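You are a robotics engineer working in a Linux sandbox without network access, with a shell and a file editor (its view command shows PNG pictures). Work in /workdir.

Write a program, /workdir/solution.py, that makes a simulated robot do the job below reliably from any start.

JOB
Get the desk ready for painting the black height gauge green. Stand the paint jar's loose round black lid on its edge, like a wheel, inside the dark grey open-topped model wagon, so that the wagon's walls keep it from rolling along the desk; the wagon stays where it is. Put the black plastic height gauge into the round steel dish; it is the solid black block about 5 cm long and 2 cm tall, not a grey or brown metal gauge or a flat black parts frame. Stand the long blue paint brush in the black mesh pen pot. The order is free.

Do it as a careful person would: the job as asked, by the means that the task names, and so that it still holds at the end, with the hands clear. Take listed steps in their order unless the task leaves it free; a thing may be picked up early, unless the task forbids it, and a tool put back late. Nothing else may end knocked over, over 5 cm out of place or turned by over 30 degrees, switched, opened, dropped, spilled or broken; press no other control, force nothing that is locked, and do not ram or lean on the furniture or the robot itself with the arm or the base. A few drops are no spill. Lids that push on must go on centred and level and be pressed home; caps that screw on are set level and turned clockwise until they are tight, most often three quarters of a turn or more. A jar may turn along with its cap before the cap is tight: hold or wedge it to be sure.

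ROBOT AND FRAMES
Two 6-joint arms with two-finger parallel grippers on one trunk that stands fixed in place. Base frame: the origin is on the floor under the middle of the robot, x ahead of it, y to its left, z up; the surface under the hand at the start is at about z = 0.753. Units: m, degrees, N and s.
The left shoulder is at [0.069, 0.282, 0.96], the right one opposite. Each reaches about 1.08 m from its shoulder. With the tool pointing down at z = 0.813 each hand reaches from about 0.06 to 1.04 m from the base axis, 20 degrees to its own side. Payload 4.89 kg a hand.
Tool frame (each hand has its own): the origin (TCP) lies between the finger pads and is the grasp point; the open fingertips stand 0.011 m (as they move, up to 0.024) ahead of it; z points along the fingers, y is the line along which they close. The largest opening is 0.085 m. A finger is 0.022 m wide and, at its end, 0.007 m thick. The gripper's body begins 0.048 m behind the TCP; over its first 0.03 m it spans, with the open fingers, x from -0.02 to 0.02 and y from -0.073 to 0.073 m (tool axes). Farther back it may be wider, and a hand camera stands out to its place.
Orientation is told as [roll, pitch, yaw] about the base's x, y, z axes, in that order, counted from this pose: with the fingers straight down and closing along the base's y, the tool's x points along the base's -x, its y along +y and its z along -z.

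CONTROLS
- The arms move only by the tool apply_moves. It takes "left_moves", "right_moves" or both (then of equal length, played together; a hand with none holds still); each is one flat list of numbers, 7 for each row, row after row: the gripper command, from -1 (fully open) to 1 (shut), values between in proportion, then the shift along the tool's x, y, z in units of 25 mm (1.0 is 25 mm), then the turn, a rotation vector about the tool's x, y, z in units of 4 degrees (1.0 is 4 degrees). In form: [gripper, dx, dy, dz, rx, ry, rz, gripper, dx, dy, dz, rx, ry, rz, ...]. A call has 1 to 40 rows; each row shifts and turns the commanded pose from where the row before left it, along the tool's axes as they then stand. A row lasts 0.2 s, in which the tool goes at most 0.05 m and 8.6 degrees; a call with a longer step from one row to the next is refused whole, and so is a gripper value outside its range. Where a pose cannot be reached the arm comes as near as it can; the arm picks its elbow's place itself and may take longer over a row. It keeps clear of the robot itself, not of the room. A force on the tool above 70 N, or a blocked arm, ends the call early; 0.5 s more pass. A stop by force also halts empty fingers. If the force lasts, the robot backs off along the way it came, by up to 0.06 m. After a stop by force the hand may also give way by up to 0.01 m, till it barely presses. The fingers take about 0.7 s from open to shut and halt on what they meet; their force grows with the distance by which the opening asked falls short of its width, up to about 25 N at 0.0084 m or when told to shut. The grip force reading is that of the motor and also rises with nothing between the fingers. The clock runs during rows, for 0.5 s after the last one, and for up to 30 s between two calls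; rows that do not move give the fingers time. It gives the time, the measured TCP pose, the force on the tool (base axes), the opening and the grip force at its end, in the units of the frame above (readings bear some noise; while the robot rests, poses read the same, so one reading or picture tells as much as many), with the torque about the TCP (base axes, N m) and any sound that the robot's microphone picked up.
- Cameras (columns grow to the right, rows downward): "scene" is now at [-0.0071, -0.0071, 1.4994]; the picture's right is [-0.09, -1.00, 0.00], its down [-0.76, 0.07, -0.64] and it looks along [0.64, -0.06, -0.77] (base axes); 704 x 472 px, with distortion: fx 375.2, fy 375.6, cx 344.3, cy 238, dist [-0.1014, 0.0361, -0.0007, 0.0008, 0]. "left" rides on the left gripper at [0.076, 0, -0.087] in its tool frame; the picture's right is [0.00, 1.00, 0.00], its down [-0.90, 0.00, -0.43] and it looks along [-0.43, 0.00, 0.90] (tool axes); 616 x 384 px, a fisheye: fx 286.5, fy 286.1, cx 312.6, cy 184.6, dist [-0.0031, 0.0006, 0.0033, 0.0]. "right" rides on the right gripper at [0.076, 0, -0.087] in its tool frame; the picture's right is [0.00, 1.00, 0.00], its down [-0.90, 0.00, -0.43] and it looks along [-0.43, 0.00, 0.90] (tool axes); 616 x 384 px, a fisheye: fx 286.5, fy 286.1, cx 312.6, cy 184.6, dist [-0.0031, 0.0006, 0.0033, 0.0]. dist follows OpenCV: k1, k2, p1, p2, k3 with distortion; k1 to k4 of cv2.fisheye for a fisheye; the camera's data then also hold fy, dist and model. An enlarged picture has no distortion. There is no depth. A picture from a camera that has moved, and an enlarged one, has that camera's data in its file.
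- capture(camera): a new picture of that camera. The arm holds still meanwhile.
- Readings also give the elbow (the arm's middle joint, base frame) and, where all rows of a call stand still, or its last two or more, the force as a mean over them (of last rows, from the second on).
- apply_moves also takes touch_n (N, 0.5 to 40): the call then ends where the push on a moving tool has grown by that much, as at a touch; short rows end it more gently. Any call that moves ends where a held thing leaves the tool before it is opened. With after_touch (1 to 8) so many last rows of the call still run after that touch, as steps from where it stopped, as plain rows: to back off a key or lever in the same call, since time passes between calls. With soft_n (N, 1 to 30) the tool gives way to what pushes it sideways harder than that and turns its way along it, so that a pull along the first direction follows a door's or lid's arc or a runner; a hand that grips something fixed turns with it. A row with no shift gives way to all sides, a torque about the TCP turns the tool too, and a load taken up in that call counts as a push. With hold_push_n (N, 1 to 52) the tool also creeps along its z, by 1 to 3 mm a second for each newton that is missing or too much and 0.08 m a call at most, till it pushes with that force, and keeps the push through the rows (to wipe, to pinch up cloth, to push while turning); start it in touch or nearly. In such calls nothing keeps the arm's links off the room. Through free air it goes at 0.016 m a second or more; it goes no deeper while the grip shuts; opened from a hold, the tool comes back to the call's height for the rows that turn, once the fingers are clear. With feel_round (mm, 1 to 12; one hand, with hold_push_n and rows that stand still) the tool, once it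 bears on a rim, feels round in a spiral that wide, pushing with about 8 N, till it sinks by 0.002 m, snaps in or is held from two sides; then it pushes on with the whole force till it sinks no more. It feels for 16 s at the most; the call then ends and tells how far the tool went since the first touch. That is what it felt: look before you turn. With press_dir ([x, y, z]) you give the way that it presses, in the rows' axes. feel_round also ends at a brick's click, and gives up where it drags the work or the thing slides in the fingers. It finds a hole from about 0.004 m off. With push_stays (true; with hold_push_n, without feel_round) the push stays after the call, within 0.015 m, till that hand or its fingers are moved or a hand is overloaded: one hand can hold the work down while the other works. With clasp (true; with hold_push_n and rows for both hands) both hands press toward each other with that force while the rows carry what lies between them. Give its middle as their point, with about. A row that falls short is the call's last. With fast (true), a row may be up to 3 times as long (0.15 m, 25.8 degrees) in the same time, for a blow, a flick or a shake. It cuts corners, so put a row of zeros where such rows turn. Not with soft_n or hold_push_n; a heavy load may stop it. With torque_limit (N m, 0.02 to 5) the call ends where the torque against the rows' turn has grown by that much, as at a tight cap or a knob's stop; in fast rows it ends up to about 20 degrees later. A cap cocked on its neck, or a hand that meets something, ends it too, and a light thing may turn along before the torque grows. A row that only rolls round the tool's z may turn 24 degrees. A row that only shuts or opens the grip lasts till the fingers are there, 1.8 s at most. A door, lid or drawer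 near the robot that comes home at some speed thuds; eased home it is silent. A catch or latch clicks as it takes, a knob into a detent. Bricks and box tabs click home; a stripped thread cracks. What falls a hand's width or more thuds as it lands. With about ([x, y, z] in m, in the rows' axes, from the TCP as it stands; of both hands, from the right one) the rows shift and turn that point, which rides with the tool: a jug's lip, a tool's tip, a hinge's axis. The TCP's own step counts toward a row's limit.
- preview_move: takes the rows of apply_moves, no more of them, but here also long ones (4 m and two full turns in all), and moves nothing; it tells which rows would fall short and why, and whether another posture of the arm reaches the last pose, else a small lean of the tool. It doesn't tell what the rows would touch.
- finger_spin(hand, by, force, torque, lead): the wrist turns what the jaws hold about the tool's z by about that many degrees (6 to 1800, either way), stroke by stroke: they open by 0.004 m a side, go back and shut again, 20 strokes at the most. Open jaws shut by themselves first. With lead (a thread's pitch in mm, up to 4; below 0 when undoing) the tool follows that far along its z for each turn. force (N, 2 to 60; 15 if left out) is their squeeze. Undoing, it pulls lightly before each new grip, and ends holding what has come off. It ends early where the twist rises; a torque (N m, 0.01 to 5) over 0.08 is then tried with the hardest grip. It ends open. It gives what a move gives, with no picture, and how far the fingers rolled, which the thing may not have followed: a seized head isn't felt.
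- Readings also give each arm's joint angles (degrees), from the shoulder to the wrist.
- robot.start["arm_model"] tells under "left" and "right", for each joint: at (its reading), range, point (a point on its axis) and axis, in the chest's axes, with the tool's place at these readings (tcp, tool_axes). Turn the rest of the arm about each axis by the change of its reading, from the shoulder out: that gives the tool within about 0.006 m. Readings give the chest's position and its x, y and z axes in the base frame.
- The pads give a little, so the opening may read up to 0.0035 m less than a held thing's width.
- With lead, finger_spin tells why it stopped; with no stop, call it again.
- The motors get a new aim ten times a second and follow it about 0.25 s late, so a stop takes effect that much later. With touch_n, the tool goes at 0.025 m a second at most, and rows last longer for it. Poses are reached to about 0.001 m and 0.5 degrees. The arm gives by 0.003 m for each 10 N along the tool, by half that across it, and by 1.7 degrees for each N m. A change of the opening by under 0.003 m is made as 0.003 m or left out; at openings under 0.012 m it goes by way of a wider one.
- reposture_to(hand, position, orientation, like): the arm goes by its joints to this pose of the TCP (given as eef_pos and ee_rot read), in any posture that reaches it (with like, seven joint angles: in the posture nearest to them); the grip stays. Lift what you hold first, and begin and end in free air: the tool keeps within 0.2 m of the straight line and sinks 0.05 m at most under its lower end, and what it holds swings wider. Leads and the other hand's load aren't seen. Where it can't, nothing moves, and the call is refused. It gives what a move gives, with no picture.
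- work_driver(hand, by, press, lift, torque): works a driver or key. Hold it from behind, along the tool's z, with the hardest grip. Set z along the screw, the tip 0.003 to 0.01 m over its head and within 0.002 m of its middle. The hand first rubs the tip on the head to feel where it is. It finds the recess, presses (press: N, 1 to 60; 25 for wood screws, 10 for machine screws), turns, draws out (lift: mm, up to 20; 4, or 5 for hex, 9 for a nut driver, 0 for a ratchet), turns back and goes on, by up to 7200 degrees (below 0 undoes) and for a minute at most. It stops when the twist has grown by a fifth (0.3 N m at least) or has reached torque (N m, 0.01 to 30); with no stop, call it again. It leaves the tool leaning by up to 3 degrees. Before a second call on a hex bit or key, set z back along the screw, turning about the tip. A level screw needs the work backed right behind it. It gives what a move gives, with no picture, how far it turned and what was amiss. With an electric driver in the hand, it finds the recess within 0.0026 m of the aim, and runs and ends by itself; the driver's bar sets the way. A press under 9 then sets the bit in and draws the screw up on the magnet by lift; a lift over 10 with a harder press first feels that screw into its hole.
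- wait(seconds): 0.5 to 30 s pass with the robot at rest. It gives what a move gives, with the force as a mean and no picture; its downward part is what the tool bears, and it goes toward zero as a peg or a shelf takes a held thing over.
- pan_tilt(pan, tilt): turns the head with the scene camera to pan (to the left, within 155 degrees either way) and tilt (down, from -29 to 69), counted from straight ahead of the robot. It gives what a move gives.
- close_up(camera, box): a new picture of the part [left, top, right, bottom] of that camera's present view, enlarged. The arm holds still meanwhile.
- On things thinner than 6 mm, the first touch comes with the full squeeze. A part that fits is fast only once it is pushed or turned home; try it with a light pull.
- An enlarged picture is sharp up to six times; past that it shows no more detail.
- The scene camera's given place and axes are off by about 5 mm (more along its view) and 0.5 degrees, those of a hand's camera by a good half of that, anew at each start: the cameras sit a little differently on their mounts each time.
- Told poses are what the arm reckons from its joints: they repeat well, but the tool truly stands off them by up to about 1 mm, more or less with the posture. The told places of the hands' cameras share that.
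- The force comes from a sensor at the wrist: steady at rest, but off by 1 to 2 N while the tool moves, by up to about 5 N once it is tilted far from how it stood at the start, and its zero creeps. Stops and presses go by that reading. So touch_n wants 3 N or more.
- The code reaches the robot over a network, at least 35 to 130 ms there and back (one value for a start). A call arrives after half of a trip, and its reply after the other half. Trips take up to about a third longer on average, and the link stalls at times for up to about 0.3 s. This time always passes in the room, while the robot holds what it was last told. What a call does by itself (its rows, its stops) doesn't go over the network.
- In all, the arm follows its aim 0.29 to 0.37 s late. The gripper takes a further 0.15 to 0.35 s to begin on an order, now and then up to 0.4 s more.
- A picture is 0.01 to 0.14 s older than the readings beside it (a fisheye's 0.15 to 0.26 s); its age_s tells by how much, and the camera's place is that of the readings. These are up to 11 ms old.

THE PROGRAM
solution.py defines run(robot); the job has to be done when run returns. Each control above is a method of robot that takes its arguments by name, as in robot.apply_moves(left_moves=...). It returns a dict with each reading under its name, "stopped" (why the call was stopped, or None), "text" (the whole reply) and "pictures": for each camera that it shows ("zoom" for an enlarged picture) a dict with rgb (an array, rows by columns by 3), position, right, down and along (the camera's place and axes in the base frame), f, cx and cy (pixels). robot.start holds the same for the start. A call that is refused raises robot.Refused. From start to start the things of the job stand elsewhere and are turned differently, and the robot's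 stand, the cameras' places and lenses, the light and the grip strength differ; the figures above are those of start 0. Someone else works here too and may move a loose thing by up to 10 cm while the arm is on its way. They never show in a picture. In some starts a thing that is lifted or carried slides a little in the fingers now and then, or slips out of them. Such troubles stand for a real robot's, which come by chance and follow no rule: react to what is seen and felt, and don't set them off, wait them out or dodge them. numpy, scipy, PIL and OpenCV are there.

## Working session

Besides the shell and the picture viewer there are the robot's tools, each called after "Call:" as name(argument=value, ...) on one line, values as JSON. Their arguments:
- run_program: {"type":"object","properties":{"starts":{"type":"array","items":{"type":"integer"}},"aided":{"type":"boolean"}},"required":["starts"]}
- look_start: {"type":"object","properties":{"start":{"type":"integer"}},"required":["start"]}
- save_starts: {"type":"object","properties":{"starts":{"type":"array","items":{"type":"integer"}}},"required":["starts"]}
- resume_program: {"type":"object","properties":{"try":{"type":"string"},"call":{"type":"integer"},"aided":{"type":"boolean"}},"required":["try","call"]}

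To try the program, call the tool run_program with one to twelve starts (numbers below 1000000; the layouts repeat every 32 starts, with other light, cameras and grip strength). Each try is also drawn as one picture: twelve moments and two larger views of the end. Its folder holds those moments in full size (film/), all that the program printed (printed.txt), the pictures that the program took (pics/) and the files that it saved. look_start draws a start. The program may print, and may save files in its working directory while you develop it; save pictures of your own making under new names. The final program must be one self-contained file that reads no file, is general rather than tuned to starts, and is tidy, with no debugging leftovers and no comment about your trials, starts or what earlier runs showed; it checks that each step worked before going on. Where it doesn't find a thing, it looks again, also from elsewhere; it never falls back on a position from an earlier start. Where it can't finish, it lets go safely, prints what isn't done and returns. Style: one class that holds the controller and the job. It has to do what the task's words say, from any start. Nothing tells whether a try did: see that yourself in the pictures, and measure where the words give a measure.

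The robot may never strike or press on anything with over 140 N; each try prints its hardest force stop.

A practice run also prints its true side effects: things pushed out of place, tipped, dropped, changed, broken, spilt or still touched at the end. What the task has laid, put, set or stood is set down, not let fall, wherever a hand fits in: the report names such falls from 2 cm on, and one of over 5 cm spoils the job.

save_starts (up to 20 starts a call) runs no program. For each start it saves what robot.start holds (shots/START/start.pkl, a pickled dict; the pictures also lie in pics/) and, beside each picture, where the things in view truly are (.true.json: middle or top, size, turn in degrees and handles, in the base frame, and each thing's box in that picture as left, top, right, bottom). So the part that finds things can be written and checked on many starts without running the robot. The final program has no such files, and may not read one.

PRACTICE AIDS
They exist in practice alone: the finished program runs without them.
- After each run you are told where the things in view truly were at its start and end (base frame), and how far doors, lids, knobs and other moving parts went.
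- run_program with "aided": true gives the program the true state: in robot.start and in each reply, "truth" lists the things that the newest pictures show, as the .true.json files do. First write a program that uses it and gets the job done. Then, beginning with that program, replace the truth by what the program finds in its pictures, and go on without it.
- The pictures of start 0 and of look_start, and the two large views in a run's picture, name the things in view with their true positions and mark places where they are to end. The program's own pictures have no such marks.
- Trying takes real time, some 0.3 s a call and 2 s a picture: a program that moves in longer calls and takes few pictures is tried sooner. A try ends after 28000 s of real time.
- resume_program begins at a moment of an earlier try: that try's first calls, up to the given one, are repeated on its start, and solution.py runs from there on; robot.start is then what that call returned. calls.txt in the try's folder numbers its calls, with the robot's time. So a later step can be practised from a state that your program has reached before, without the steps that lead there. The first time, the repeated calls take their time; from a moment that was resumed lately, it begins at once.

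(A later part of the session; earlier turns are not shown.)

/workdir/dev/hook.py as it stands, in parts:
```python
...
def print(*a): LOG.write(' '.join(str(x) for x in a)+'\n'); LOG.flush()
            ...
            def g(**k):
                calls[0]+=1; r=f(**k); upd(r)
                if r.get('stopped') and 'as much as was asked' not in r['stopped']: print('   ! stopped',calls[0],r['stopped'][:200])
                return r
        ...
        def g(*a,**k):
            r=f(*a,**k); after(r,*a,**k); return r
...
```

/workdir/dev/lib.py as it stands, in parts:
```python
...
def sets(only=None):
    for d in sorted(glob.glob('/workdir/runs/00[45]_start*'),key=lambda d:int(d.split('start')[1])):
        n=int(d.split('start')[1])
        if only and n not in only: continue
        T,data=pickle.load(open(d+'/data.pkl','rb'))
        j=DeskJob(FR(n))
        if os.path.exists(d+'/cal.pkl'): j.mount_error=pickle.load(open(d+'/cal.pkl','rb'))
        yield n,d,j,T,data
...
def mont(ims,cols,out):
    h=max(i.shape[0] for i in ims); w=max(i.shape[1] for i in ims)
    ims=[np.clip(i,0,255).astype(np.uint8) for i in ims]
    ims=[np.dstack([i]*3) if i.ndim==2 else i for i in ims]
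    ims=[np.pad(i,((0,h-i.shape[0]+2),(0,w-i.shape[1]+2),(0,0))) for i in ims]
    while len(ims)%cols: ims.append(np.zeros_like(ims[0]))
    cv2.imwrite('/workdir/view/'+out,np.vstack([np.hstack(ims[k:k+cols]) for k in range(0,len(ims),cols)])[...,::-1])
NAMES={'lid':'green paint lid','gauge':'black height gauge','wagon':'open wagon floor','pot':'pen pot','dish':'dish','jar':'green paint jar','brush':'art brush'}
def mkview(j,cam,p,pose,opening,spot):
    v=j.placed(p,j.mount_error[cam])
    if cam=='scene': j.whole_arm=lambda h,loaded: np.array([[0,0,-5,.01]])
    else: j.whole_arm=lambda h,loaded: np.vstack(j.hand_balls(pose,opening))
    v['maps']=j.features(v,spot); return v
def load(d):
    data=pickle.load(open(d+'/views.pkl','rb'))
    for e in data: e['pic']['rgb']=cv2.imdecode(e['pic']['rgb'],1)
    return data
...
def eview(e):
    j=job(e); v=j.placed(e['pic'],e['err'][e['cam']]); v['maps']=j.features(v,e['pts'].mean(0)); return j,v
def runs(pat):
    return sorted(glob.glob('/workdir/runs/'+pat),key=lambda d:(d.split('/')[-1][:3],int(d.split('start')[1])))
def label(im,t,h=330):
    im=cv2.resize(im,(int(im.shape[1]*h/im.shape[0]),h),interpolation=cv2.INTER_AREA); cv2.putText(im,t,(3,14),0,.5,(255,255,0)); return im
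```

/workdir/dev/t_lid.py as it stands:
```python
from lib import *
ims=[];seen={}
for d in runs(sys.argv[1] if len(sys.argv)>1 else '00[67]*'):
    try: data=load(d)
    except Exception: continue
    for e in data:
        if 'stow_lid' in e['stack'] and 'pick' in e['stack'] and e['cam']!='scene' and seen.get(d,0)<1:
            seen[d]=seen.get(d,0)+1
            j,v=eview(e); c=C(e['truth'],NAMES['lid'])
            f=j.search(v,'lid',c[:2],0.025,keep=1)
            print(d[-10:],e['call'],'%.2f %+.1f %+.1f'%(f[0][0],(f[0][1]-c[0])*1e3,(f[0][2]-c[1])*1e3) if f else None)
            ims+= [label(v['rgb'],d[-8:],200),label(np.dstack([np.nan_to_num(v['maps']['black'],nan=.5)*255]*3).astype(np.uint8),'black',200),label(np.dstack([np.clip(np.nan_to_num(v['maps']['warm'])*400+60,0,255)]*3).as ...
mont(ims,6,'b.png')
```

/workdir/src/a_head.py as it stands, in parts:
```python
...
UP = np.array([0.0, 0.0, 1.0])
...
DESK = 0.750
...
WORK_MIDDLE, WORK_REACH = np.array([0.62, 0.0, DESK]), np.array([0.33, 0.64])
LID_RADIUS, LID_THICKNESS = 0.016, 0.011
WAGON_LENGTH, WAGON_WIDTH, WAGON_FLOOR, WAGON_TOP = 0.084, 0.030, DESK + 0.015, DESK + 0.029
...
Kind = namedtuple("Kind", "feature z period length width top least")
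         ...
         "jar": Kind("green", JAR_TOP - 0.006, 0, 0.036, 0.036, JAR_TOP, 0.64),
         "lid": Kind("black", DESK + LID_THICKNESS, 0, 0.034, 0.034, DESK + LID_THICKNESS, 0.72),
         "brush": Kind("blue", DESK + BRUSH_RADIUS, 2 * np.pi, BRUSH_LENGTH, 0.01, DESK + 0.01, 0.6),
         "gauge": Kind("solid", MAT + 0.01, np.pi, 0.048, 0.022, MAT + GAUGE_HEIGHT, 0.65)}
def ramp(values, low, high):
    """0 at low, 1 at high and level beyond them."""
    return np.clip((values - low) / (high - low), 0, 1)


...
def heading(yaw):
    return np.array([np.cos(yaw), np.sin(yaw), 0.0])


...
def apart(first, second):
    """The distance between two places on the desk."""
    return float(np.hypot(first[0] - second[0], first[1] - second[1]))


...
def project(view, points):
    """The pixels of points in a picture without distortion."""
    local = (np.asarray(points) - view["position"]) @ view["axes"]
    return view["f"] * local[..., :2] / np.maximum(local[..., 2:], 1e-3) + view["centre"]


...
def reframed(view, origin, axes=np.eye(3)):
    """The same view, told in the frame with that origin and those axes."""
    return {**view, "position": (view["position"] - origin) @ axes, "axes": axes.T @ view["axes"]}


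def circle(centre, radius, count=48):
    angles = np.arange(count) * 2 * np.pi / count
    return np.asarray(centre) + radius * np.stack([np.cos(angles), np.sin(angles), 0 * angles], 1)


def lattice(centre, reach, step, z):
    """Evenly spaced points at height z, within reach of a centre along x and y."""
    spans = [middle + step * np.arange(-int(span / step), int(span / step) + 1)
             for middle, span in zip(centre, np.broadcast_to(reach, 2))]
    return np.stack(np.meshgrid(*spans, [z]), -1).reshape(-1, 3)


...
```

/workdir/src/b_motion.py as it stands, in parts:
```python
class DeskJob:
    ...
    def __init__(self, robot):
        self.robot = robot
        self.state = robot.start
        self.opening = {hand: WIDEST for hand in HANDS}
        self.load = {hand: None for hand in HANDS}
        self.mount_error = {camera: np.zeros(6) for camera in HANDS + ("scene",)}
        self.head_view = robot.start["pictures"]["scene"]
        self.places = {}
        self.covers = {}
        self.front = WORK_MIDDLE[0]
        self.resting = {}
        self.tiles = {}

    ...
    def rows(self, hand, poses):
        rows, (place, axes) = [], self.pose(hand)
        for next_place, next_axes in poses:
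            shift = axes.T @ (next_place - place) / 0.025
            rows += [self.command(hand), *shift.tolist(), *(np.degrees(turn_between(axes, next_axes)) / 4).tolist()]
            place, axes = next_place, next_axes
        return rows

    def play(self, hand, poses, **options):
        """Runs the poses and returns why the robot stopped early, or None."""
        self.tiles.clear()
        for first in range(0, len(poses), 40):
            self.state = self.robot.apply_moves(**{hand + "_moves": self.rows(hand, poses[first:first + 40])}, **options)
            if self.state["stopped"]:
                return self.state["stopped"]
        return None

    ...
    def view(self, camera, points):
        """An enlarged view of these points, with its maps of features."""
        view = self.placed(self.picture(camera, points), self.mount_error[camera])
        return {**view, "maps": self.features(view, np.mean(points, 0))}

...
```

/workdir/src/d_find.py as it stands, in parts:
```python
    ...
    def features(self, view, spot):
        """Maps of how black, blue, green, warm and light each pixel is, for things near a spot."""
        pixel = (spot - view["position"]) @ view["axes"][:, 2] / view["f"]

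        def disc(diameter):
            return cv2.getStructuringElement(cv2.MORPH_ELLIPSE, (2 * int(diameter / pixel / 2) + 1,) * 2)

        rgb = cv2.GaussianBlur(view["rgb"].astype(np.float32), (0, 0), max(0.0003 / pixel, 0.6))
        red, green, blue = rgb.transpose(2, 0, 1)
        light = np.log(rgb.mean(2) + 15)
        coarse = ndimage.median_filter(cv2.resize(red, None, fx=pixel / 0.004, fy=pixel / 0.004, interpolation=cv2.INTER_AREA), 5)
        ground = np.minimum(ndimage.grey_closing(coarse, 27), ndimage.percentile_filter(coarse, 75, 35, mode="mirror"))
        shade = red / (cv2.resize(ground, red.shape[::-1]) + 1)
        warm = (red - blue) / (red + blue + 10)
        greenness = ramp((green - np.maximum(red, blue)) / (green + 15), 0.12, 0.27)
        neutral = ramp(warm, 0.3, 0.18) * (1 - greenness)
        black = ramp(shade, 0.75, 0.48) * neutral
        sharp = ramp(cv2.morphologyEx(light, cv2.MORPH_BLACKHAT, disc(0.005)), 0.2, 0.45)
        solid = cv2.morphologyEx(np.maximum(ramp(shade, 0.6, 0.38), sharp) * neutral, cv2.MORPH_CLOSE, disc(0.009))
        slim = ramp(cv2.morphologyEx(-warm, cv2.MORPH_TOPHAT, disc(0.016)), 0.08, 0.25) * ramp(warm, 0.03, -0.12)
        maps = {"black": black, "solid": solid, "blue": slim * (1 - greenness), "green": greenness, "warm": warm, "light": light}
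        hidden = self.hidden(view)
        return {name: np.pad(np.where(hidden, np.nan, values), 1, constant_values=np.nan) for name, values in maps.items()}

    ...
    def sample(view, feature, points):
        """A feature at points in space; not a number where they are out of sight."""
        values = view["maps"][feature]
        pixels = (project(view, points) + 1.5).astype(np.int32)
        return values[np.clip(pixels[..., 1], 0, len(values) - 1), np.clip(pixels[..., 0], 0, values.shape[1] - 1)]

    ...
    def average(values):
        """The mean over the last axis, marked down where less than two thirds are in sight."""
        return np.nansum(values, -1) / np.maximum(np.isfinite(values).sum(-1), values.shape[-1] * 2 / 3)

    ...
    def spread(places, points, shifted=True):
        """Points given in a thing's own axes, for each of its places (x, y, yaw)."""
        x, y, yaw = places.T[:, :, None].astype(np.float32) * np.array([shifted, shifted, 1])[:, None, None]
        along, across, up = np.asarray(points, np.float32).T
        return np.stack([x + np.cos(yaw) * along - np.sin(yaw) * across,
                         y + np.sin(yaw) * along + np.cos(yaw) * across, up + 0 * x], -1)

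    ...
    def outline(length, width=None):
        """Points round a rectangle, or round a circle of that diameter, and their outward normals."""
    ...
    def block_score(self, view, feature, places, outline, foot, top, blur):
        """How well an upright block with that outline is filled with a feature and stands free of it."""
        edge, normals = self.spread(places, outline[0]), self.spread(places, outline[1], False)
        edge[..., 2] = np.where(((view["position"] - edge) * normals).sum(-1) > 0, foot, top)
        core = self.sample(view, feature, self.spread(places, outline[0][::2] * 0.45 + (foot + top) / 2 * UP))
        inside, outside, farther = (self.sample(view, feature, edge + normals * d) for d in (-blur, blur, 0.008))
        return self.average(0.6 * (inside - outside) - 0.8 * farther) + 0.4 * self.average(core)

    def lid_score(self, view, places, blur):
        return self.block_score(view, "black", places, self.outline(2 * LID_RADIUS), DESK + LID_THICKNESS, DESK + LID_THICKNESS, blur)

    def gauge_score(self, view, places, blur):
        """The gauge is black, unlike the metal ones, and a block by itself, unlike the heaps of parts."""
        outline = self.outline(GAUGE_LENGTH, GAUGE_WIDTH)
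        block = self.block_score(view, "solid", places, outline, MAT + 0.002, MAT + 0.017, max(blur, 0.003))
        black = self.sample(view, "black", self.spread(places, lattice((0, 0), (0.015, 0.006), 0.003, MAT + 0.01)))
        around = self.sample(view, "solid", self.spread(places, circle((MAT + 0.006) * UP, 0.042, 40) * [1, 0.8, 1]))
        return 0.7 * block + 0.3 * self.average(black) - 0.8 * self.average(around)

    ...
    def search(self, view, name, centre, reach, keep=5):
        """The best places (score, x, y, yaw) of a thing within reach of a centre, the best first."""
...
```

View /workdir/view/b.png

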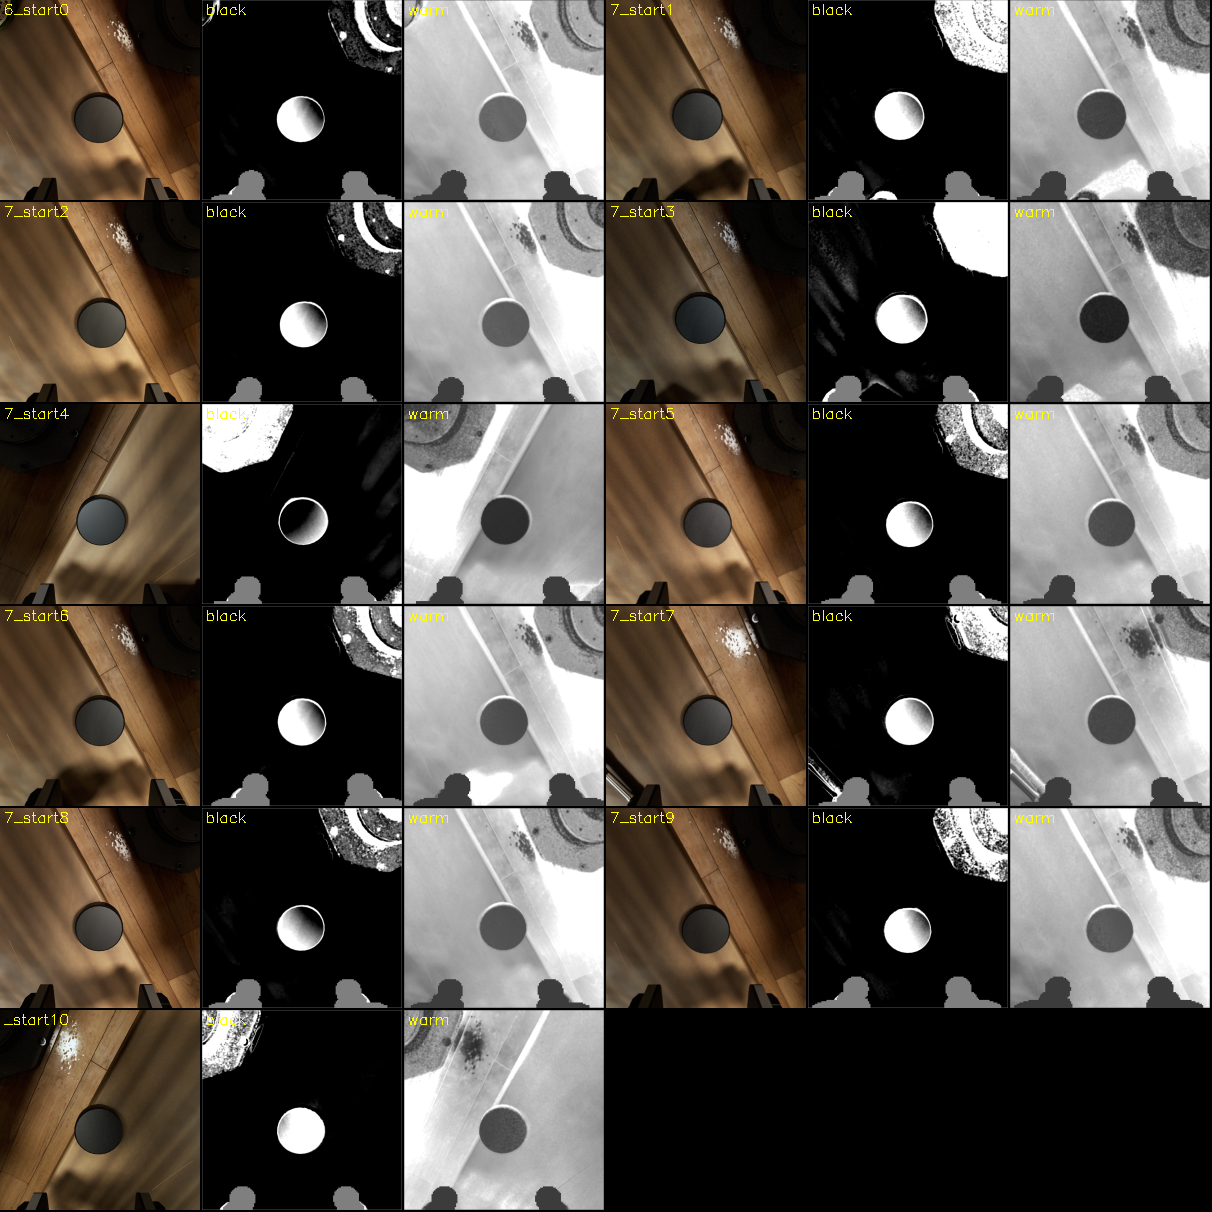

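```bash
cd /workdir && cp -r src src_007 && python3 - <<'EOF'
import re
def sub(f,a,b,n=1):
    s=open(f).read(); assert s.count(a)>=1,(f,a); open(f,'w').write(s.replace(a,b) if n==0 else s.replace(a,b,n))
A,B,C,D,E,F=['src/'+x for x in ('a_head.py','b_motion.py','c_calib.py','d_find.py','e_look.py','f_job.py')]
sub(A,'"lid": Kind("black"','"lid": Kind("grey"')
sub(B,'''        for first in range(0, len(poses), 40):
            self.state = self.robot.apply_moves(**{hand + "_moves": self.rows(hand, poses[first:first + 40])}, **options)''',
'''        for first in range(0, max(len(poses) - 1, 1), 39):
            self.state = self.robot.apply_moves(**{hand + "_moves": self.rows(hand, poses[first:first + 40])}, **options)''')
sub(B,'self.front = WORK_MIDDLE[0]','self.front = WORK_MIDDLE[0] - WORK_REACH[0]\n        self.doubts = []')
sub(D,'''        maps = {"black": black, "solid": solid,''','''        patch = ndimage.grey_closing(cv2.medianBlur(warm, 5), int(0.045 / pixel)) - warm
        grey = np.maximum(black, ramp(patch, 0.08, 0.17) * neutral * ramp(shade, 1.25, 1.0))
        maps = {"black": black, "grey": grey, "solid": solid,''')
sub(D,'self.block_score(view, "black", places, self.outline(2 * LID_RADIUS)','self.block_score(view, "grey", places, self.outline(2 * LID_RADIUS)')
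EOF
cd dev && sed -i "s/maps'\]\['black'\]/maps']['grey']/" t_lid.py && python3 t_lid.py && python3 t_find.py lid
cat > t_edge.py <<'EOF'
from lib import *
def edge(j,v):
    grid=lattice((0.38,0),(0.12,0.2),0.002,DESK).reshape(201,-1,3)
    light=np.median(np.nan_to_num(j.sample(v,'light',grid)),0)
    rise=light[8:]-light[:-8]
    xs=grid[0,4:-4,0]
    k=rise.argmax(); r2=np.where(abs(xs-xs[k])>0.02,rise,-9)
    return xs[k],rise[k],xs[r2.argmax()],r2.max()
for n,d,j,T,data in sets():
    tag,cam,p,pose,op=data[1]
    v=mkview(j,cam,p,pose,op,np.array([0.6,0,DESK])); r=edge(j,v)
    print(n,'%.3f rise %.2f | second %.3f %.2f'%r,'lid-edge %.3f'%(C(T,NAMES['lid'])[0]-r[0]))
EOF
python3 t_edge.py
```

```text
006_start0 37 1.00 +0.3 +0.5
007_start1 38 0.95 +0.1 -0.4
007_start2 36 0.99 -1.2 -1.0
007_start3 38 0.92 -0.4 -0.8
007_start4 51 0.99 +0.4 -0.4
007_start5 39 0.96 -0.4 +0.6
007_start6 37 0.96 -0.0 -1.1
007_start7 54 0.93 +0.1 -0.4
007_start8 36 0.98 -1.0 +0.1
007_start9 37 0.99 +0.4 +0.1
07_start10 41 0.97 -1.0 -0.2
== lid
 0 0.86(-2.0,-0.8,+0) | bad 0.51@0.71,-0.07 1.1s | s1.00(-1.5,+0.0,+0) r1.00(+0.0,-0.5,+0) r0.97(+0.2,-0.4,+0)
 1 0.98(-1.2,+1.2,+0) | bad 0.59@0.96,0.63 1.1s | s0.94(-0.9,+1.0,+0) r0.94(+0.2,+0.4,+0) r0.91(+0.3,-0.6,+0)
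 2 0.94(-1.5,-1.2,+0) | bad 0.55@0.97,0.64 1.1s | s0.95(-1.4,-1.0,+0) r0.99(-1.4,-0.1,+0) r0.98(-1.5,-2.1,+0)
 4 1.00(+0.8,-0.6,+0) | bad 0.65@0.91,0.58 1.1s | s0.92(+1.1,-1.0,+0) r0.97(+0.2,-0.4,+0) r0.99(-0.4,-1.0,+0)
 5 0.97(-1.8,+0.8,+0) | bad 0.58@0.29,-0.57 0.9s | s0.96(-1.7,+0.2,+0) r0.96(-0.4,+0.5,+0) r0.97(-0.8,+0.3,+0)
 7 0.96(-0.2,+0.4,+0) | bad 0.55@0.31,-0.27 1.0s | s0.94(+0.0,-0.4,+0) r0.99(+0.2,-0.4,+0) r0.92(-0.4,-1.1,+0)
10 0.94(-1.6,-1.8,+0) | bad 0.53@0.82,-0.55 1.0s | s0.95(-1.6,-1.5,+0) r0.97(-0.5,+0.7,+0) r0.91(-0.2,-0.2,+0)
12 0.96(-0.3,-0.9,+0) | bad 0.58@0.38,0.55 1.1s | s0.94(-0.1,-0.8,+0) r0.95(-1.0,+0.0,+0) r0.98(+0.2,-1.1,+0)
13 0.96(+1.5,-0.5,+0) | bad 0.58@0.65,-0.18 1.0s | s0.93(+2.1,-0.3,+0) r0.96(+0.1,+0.0,+0) r0.86(+0.8,-1.0,+0)
14 0.98(-2.1,-0.5,+0) | bad 0.55@0.33,0.54 0.9s | s0.94(-1.7,-0.8,+0) r1.00(-2.2,+0.2,+0) r0.99(+0.2,-1.0,+0)
15 0.88(-2.0,-0.8,+0) | bad 0.59@0.33,0.52 1.0s | s0.92(-1.0,+0.0,+0) r0.96(+0.1,-0.5,+0) r0.99(-0.2,-2.0,+0)
17 0.93(-1.0,+0.4,+0) | bad 0.54@0.77,-0.55 1.1s | s0.99(-1.0,-1.0,+0) r1.00(+0.2,-0.2,+0) r0.97(-0.4,-1.4,+0)
19 0.97(-0.4,+0.8,+0) | bad 0.62@0.73,-0.23 1.0s | s0.96(+0.2,+0.0,+0) r0.98(+0.2,-0.4,+0) r0.98(-0.2,-1.1,+0)
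0 0.362 rise 1.45 | second 0.440 0.11 lid-edge 0.020
1 0.362 rise 1.54 | second 0.480 0.11 lid-edge 0.020
2 0.362 rise 1.44 | second 0.332 0.08 lid-edge 0.020
4 0.316 rise 1.62 | second 0.392 0.09 lid-edge 0.016
5 0.276 rise 4.50 | second 0.362 1.38 lid-edge 0.106
7 0.274 rise 4.95 | second 0.406 1.07 lid-edge 0.158
10 0.270 rise 4.78 | second 0.410 0.86 lid-edge 0.162
12 0.272 rise 4.91 | second 0.404 1.03 lid-edge 0.160
13 0.270 rise 4.55 | second 0.366 1.52 lid-edge 0.112
14 0.268 rise 4.44 | second 0.362 1.35 lid-edge 0.114
15 0.270 rise 4.26 | second 0.362 1.44 lid-edge 0.112
17 0.362 rise 1.43 | second 0.490 0.31 lid-edge 0.020
19 0.268 rise 4.55 | second 0.364 1.29 lid-edge 0.114
```

```bash
cd /workdir/dev && python3 - <<'EOF'
s=open('t_edge.py').read()
s=s.replace("""    light=np.median(np.nan_to_num(j.sample(v,'light',grid)),0)
    rise=light[8:]-light[:-8]
    xs=grid[0,4:-4,0]""","""    xs=np.arange(0.26,0.5,0.002); grid=np.stack(np.meshgrid(xs,np.arange(-0.2,0.2,0.01),[DESK]),-1)[:,:,0]
    behind,before=(j.sample(v,'light',grid+[d,0,0]) for d in (0.006,-0.006))
    rise=np.median(np.nan_to_num(behind-before),0)""")
open('t_edge.py','w').write(s)
EOF
python3 t_edge.py
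```

```text
0 0.358 rise 0.89 | second 0.334 0.12 lid-edge 0.024
1 0.358 rise 0.98 | second 0.330 0.10 lid-edge 0.024
2 0.358 rise 0.95 | second 0.482 0.09 lid-edge 0.024
4 0.320 rise 0.84 | second 0.386 0.06 lid-edge 0.012
5 0.358 rise 0.88 | second 0.332 0.09 lid-edge 0.024
7 0.404 rise 1.02 | second 0.424 0.85 lid-edge 0.028
10 0.416 rise 0.85 | second 0.354 0.10 lid-edge 0.016
12 0.402 rise 0.96 | second 0.424 0.82 lid-edge 0.030
13 0.370 rise 0.91 | second 0.484 0.10 lid-edge 0.012
14 0.366 rise 0.93 | second 0.480 0.39 lid-edge 0.016
15 0.358 rise 0.94 | second 0.330 0.08 lid-edge 0.024
17 0.358 rise 1.01 | second 0.484 0.13 lid-edge 0.024
19 0.360 rise 0.97 | second 0.332 0.11 lid-edge 0.022
```

```bash
cd /workdir && python3 - <<'EOF'
def sub(f,a,b,n=1):
    s=open(f).read(); assert s.count(a)>=1,(f,a); open(f,'w').write(s.replace(a,b) if n==0 else s.replace(a,b,n))
A,B,C,D,E,F=['src/'+x for x in ('a_head.py','b_motion.py','c_calib.py','d_find.py','e_look.py','f_job.py')]
sub(A,'''         "brush": Kind(''','''         "wheel": Kind("grey", DESK + LID_RADIUS, np.pi, 0.034, 0.014, DESK + 2 * LID_RADIUS, 0.5),
         "brush": Kind(''')
sub(D,'''    def gauge_score(''','''    def wheel_score(self, view, places, blur):
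        """The lid on its edge shows the upper halves of both its rims, with a smooth band between them."""
        spokes = circle(np.zeros(3), 1.0, 28)[1:14, [0, 2, 1]]
        tangents = self.spread(places, np.cross(spokes, [0, 1, 0]), False)

        def contrast(side):
            arc = self.spread(places, LID_RADIUS * spokes + [0, side * LID_THICKNESS / 2, DESK + LID_RADIUS])
            across = np.cross(tangents, arc - view["position"])
            across *= min(blur, 0.0025) / np.linalg.norm(across, axis=-1, keepdims=True)
            light, warm = (np.abs(self.sample(view, feature, arc + across) - self.sample(view, feature, arc - across))
                           for feature in ("light", "warm"))
            return self.average(np.minimum(light / 0.4 + warm / 0.2, 1))
        return np.minimum(contrast(-1), contrast(1)) - 0.8 * contrast(0)

    def gauge_score(''')
EOF
cd dev && cat > t_wheel.py <<'EOF'
from lib import *
for d in runs(sys.argv[1] if len(sys.argv)>1 else '00[67]*'):
    try: data=load(d)
    except Exception: continue
    first=True; out=d[-10:]; neg=0
    for e in data:
        st=e['stack']
        pos='a_stow' in st and 'stow_lid' in st or ('view' not in st and 'calibrate' not in st and 'a_stow' not in st and first)
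        ng='wagon' in e['places'] and 'measure' in st and apart(e['pts'].mean(0),e['places']['wagon'])<0.02 and C(e['truth'],NAMES['lid'])[2]!=0.781 and neg<2 and e['call']>20
        if pos or ng:
            if pos and e['cam']=='scene': first=False
            neg+=ng
            j,v=eview(e); w=e['places']['wagon']; t=C(e['truth'],'open wagon floor'); w=np.array([*t[:2],np.radians(e['truth']['open wagon floor']['yaw'])])
            loc=lattice((0,0),(0.028,0.006),0.001,0); P=j.spread(w[None],loc)[0]
            P=np.vstack([np.column_stack([P[:,:2],np.full(len(P),w[2]+a)]) for a in (-.1,0,.1)])
            s=j.wheel_score(reframed(v,(WAGON_FLOOR-DESK)*UP),P,0.0012); k=s.argmax(); c=C(e['truth'],NAMES['lid'])
            out+=' | %s%s %.2f'%('+' if pos else '-',e['cam'][0],s[k])+(' (%+.1f %+.1f)'%tuple((P[k,:2]-c[:2])*1e3) if pos else '')
    print(out)
EOF
python3 t_wheel.py
```

```text
006_start0 | -s 0.24 | -l 0.41 | +l 0.77 (-4.9 +1.3) | +s 0.80 (-6.0 +0.3)
007_start1 | -s 0.18 | -l 0.34 | +l 0.82 (-8.0 +0.1) | +s 0.70 (-5.0 +2.1)
007_start2 | -s 0.19 | -l 0.33 | +l 0.83 (-5.0 -0.0) | +s 0.73 (-6.0 -0.0)
007_start3 | -s 0.20 | -l 0.38 | +l 0.71 (+0.4 +0.1) | +s 0.79 (+0.4 +0.1)
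007_start4 | -s 0.30 | -s 0.28 | +s 0.30 (+142.9 -58.6)
007_start5 | -s 0.34 | -l 0.54 | +l 0.83 (-2.4 -2.3) | +s 0.83 (-2.5 +0.2)
007_start6 | -s 0.40 | -l 0.69 | +l 0.67 (+1.5 +0.6)
007_start7 | -s 0.26 | -l 0.34 | +l 0.84 (-4.0 +0.1) | +s 0.86 (-4.9 -1.0)
007_start8 | -s 0.25 | -s 0.21 | +l 0.78 (+0.8 -0.8) | +s 0.71 (-1.9 +0.4)
007_start9 | -s 0.40 | -l 0.69 | +l 0.65 (-2.4 +1.3) | +s 0.63 (-0.7 -1.2)
07_start10 | -s 0.22 | -r 0.37 | +r 0.72 (+0.0 +0.0) | +s 0.86 (-6.9 -1.4)
```

```bash
cd /workdir/dev && cat > t_pv.py <<'EOF'
from lib import *
ims=[]
for d in runs(sys.argv[1] if len(sys.argv)>1 else '00[67]*'):
    try: data=load(d)
    except Exception: continue
    e=data[-1]
    if 'view' in e['stack']: continue
    j,v=eview(e)
    ims+=[label(v['rgb'],d[-8:],300),label(np.dstack([np.nan_to_num(v['maps']['blue'],nan=.5)*255]*3).astype(np.uint8),'blue',300)]
    print(d[-8:],e['truth']['art brush'],e['places']['pot'])
mont(ims[:16],4,'b.png')
EOF
python3 t_pv.py
```

```text
6_start0 {'name': 'art brush', 'centre': [0.53, 0.316, 0.847], 'size': [0.225, 0.009, 0.01], 'yaw': -55.0, 'tilt': 54, 'foot_top_z': [0.753, 0.941]} [0.5164 0.3448 0.    ]
7_start1 {'name': 'art brush', 'centre': [0.466, 0.296, 0.846], 'size': [0.225, 0.009, 0.01], 'yaw': -54.0, 'tilt': 55, 'foot_top_z': [0.753, 0.94]} [0.4492 0.3216 0.    ]
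7_start2 {'name': 'art brush', 'centre': [0.477, 0.223, 0.847], 'size': [0.225, 0.009, 0.01], 'yaw': -87.0, 'tilt': 54, 'foot_top_z': [0.754, 0.941]} [0.4715 0.2525 0.    ]
7_start3 {'name': 'art brush', 'centre': [0.614, 0.422, 0.847], 'size': [0.225, 0.009, 0.01], 'yaw': -52.0, 'tilt': 54, 'foot_top_z': [0.754, 0.941]} [0.5978 0.4474 0.    ]
7_start4 {'name': 'art brush', 'centre': [0.578, 0.409, 0.847], 'size': [0.225, 0.009, 0.01], 'yaw': -53.0, 'tilt': 54, 'foot_top_z': [0.754, 0.941]} [0.561  0.4292 0.    ]
7_start5 {'name': 'art brush', 'centre': [0.441, 0.132, 0.769], 'size': [0.225, 0.009, 0.01], 'yaw': 90.0, 'tilt': 20, 'foot_top_z': [0.749, 0.79]} [0.58   0.2735 0.    ]
7_start7 {'name': 'art brush', 'centre': [0.642, 0.389, 0.847], 'size': [0.225, 0.009, 0.01], 'yaw': -55.0, 'tilt': 55, 'foot_top_z': [0.753, 0.94]} [0.623  0.4087 0.    ]
7_start8 {'name': 'art brush', 'centre': [0.607, 0.442, 0.847], 'size': [0.225, 0.009, 0.01], 'yaw': -53.0, 'tilt': 54, 'foot_top_z': [0.754, 0.941]} [0.5898 0.47   0.    ]
7_start9 {'name': 'art brush', 'centre': [0.631, 0.395, 0.847], 'size': [0.225, 0.009, 0.01], 'yaw': -57.0, 'tilt': 54, 'foot_top_z': [0.754, 0.941]} [0.6161 0.4217 0.    ]
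_start10 {'name': 'art brush', 'centre': [0.678, 0.365, 0.846], 'size': [0.225, 0.009, 0.01], 'yaw': -40.0, 'tilt': 54, 'foot_top_z': [0.753, 0.94]} [0.6522 0.385  0.    ]
```

View /workdir/view/b.png

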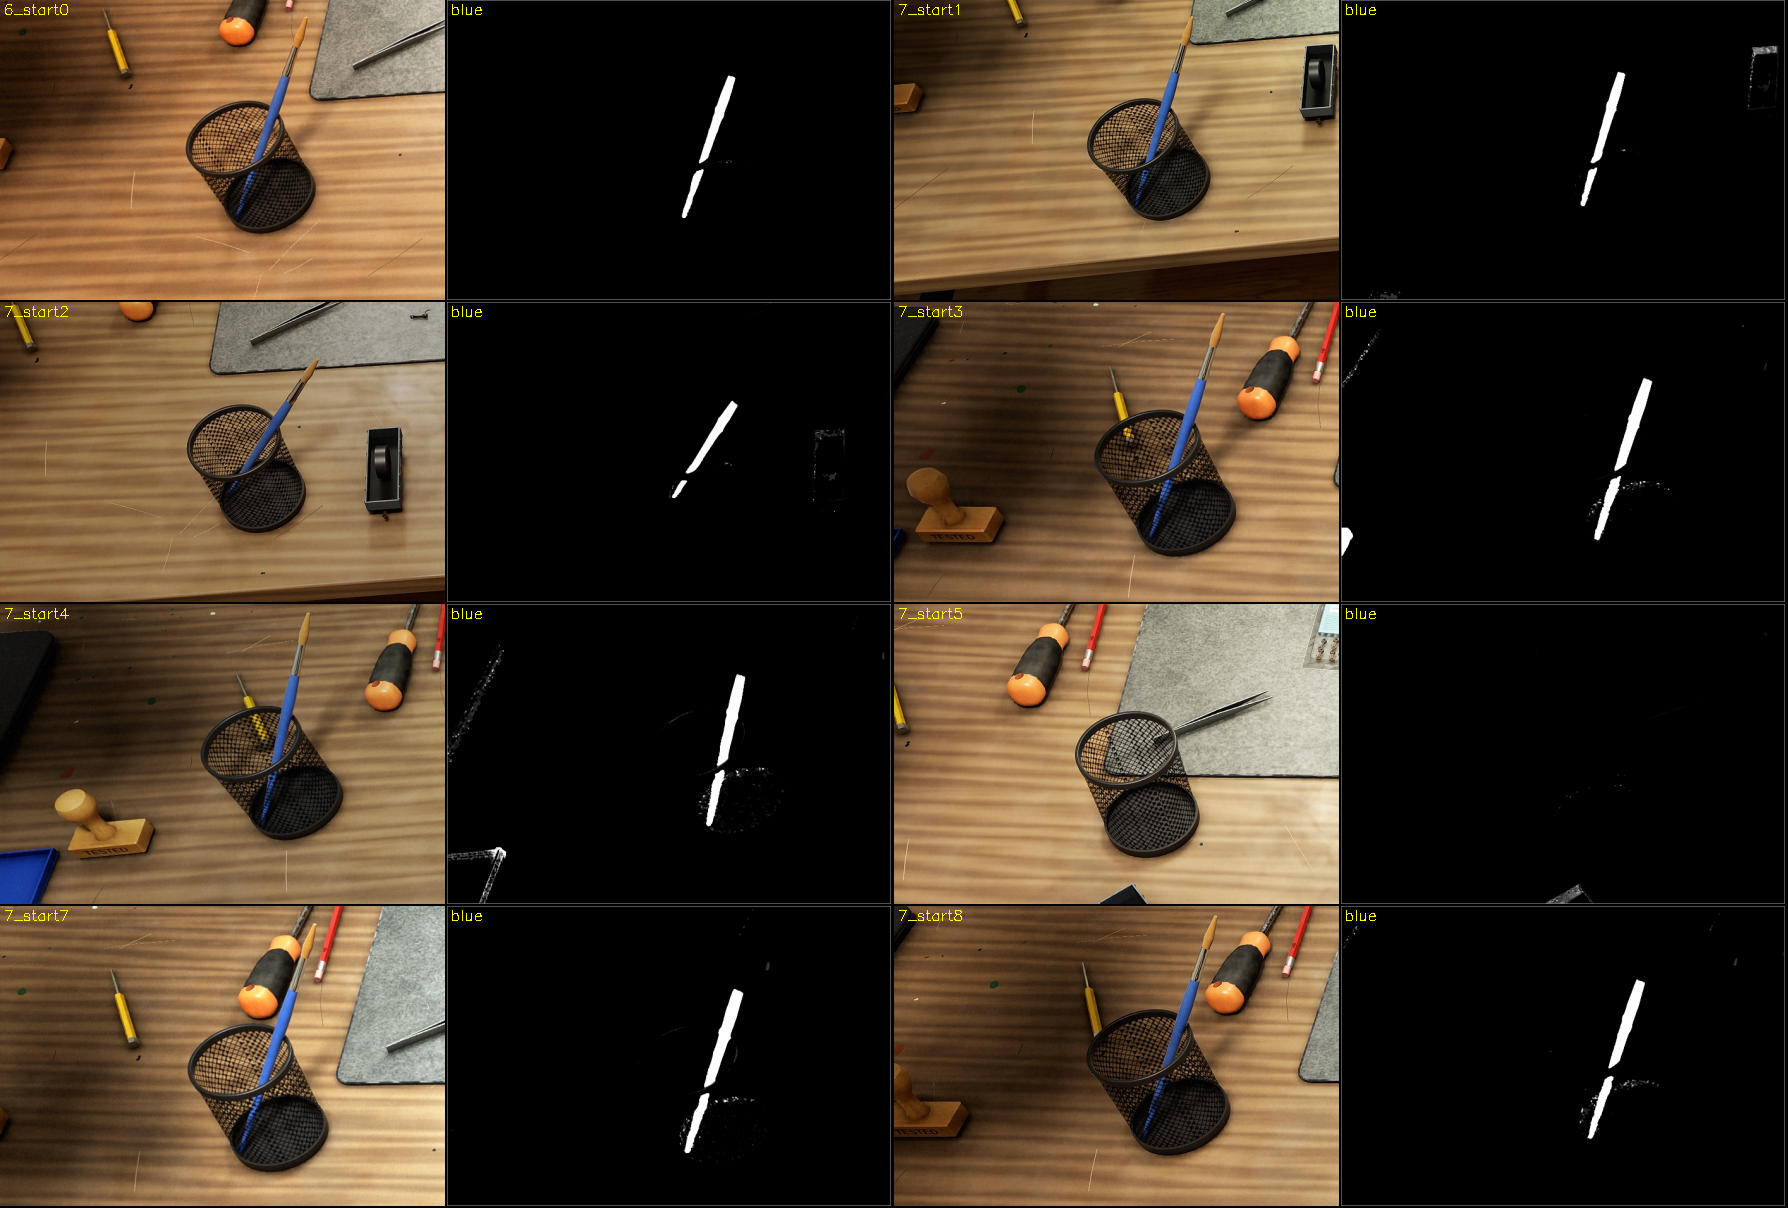

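```bash
cd /workdir/dev && cat > t_gs.py <<'EOF'
from lib import *
ims=[]
for pat,lo,hi in (('007_start3',114,130),('007_start7',120,137),('007_start1',92,109),('007_start4',32,49)):
    d=runs(pat)[0]
    data=load(d)
    for e in data:
        if lo<e['call']<hi and 'tile' in e['stack']:
            c=C(e['truth'],NAMES['gauge']); m=e['pts'].mean(0)
            if np.abs(m-c)[:2].max()<0.17:
                j,v=eview(e); f=j.search(v,'gauge',m[:2],0.17,keep=12); g=j.search(v,'gauge',c[:2],0.012,keep=1)
                print(pat,e['call'],c,e['truth'][NAMES['gauge']]['tilt'],m[:2],['%.2f%s'%(x[0],'*' if apart(x[1:3],c)<.02 else '') for x in f],'near %.2f'%g[0][0] if g else None, ['%.2f%s'%(x[0],'*' if apart(x[1:3],c)<.02 else '') for x in j.search(v,'gauge',m[:2],0.17,keep=5)])
                u=project(v,c).astype(int); r=int(v['f']*0.07/np.linalg.norm(c-v['position']))
                for im in (v['rgb'],np.dstack([np.nan_to_num(v['maps']['solid'][1:-1,1:-1],nan=.5)*255]*3).astype(np.uint8),np.dstack([np.nan_to_num(v['maps']['grey'][1:-1,1:-1],nan=.5)*255]*3).astype(np.uint8)):
                    ims.append(label(np.pad(im,((400,400),(400,400),(0,0)))[u[1]+400-r:u[1]+400+r,u[0]+400-r:u[0]+400+r],pat[-6:]+' %d'%e['call'],240))
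mont(ims,6,'b.png')
EOF
python3 t_gs.py
cat > t_flip.py <<'EOF'
from lib import *
for d in runs('00[67]*'):
    try: data=load(d)
    except Exception: continue
    out=d[-10:]
    for e in data:
        if 'measure' in e['stack'] and 'brush' in e['places'] and apart(e['pts'].mean(0),e['places']['brush'])<0.005 and len(out)<110 and (e['cam']!='scene' or '|' not in out):
            j,v=eview(e); t=e['truth']['art brush']; c=C(e['truth'],'art brush'); y=np.radians(t['yaw'])
            a=j.search(v,'brush',c[:2],0.01,keep=1); b=j.search(v,'brush',(c-0.059*heading(y))[:2],0.008,keep=1)
            out+=' | %s %.2f vs %.2f'%(e['cam'][0],a[0][0] if a else 0,b[0][0] if b else 0)
    print(out)
EOF
python3 t_flip.py
```

```text
007_start3 116 [ 0.529 -0.21   0.76 ] 0 [ 0.495 -0.25 ] ['0.71*', '0.71*', '0.65', '0.65', '0.63', '0.63', '0.62', '0.55', '0.55', '0.43', '0.37', '0.30'] near 0.75 ['0.71*', '0.65', '0.65', '0.63', '0.63']
007_start7 121 [ 0.775 -0.187  0.763] 0 [ 0.745 -0.25 ] ['0.75*', '0.67*', '0.61*', '0.45', '0.37', '0.32', '0.32', '0.18', '0.18', '0.17', '0.15', '0.12'] near 0.80 ['0.75*', '0.67*', '0.61*', '0.45', '0.37']
007_start1 93 [ 0.618 -0.346  0.76 ] 0 [ 0.745 -0.25 ] ['0.58*', '0.57', '0.56', '0.55', '0.54', '0.52', '0.47*', '0.45', '0.44', '0.40', '0.31*', '0.25'] near 0.59 ['0.58*', '0.57', '0.52', '0.45', '0.44']
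007_start1 96 [ 0.618 -0.346  0.76 ] 0 [ 0.745 -0.5  ] ['0.74', '0.72', '0.60', '0.60', '0.59', '0.58', '0.57', '0.53*', '0.52', '0.48', '0.43', '0.40'] near 0.54 ['0.74', '0.60', '0.60', '0.59', '0.58']
007_start1 99 [ 0.618 -0.346  0.76 ] 0 [ 0.495 -0.25 ] ['0.62', '0.61', '0.58', '0.55*', '0.54', '0.42*', '0.32*', '0.23', '0.21', '0.21', '0.19', '0.15'] near 0.56 ['0.62', '0.61', '0.58', '0.55*', '0.54']
007_start1 101 [ 0.618 -0.346  0.76 ] 0 [ 0.495 -0.5  ] ['0.72', '0.72', '0.70', '0.64', '0.64', '0.61', '0.48', '0.47*', '0.47*', '0.39', '0.36*', '0.29'] near 0.48 ['0.72', '0.72', '0.64', '0.48', '0.47*']
007_start4 34 [ 0.615 -0.205  0.763] 0 [ 0.745 -0.25 ] ['0.81*', '0.64', '0.59*', '0.55', '0.53*', '0.49*', '0.47', '0.32*', '0.32', '0.20', '0.20', '0.17'] near 0.80 ['0.81*', '0.64', '0.59*', '0.55', '0.53*']
007_start4 36 [ 0.615 -0.205  0.763] 0 [ 0.495 -0.25 ] ['0.77*', '0.62*', '0.57*', '0.50', '0.48*', '0.48*', '0.40', '0.34', '0.34', '0.25', '0.20', '0.19'] near 0.77 ['0.77*', '0.62*', '0.57*', '0.50', '0.34']
006_start0 | s 0.92 vs 0.66 | l 0.94 vs 0.69
007_start1 | s 0.92 vs 0.77 | l 0.88 vs 0.73 | l 0.85 vs 0.60 | l 0.87 vs 0.67 | l 0.86 vs 0.75 | l 0.87 vs 0.76
007_start2 | s 0.89 vs 0.76 | l 0.92 vs 0.69
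007_start3 | s 0.92 vs 0.81 | l 0.98 vs 0.73
007_start4 | s 0.95 vs 0.79 | l 0.80 vs 0.67
007_start5 | s 0.91 vs 0.84 | l 0.86 vs 0.58 | l 0.44 vs 0.00 | l 0.34 vs 0.00 | l 0.92 vs 0.67 | l 0.82 vs 0.63
007_start6 | s 0.94 vs 0.76 | l 0.87 vs 0.66
007_start7 | s 0.95 vs 0.84 | l 0.87 vs 0.74 | l 0.90 vs 0.75
007_start8 | s 0.91 vs 0.84 | l 0.84 vs 0.56
007_start9 | s 0.93 vs 0.79 | l 0.92 vs 0.64
07_start10 | s 0.93 vs 0.71 | l 0.91 vs 0.71
```

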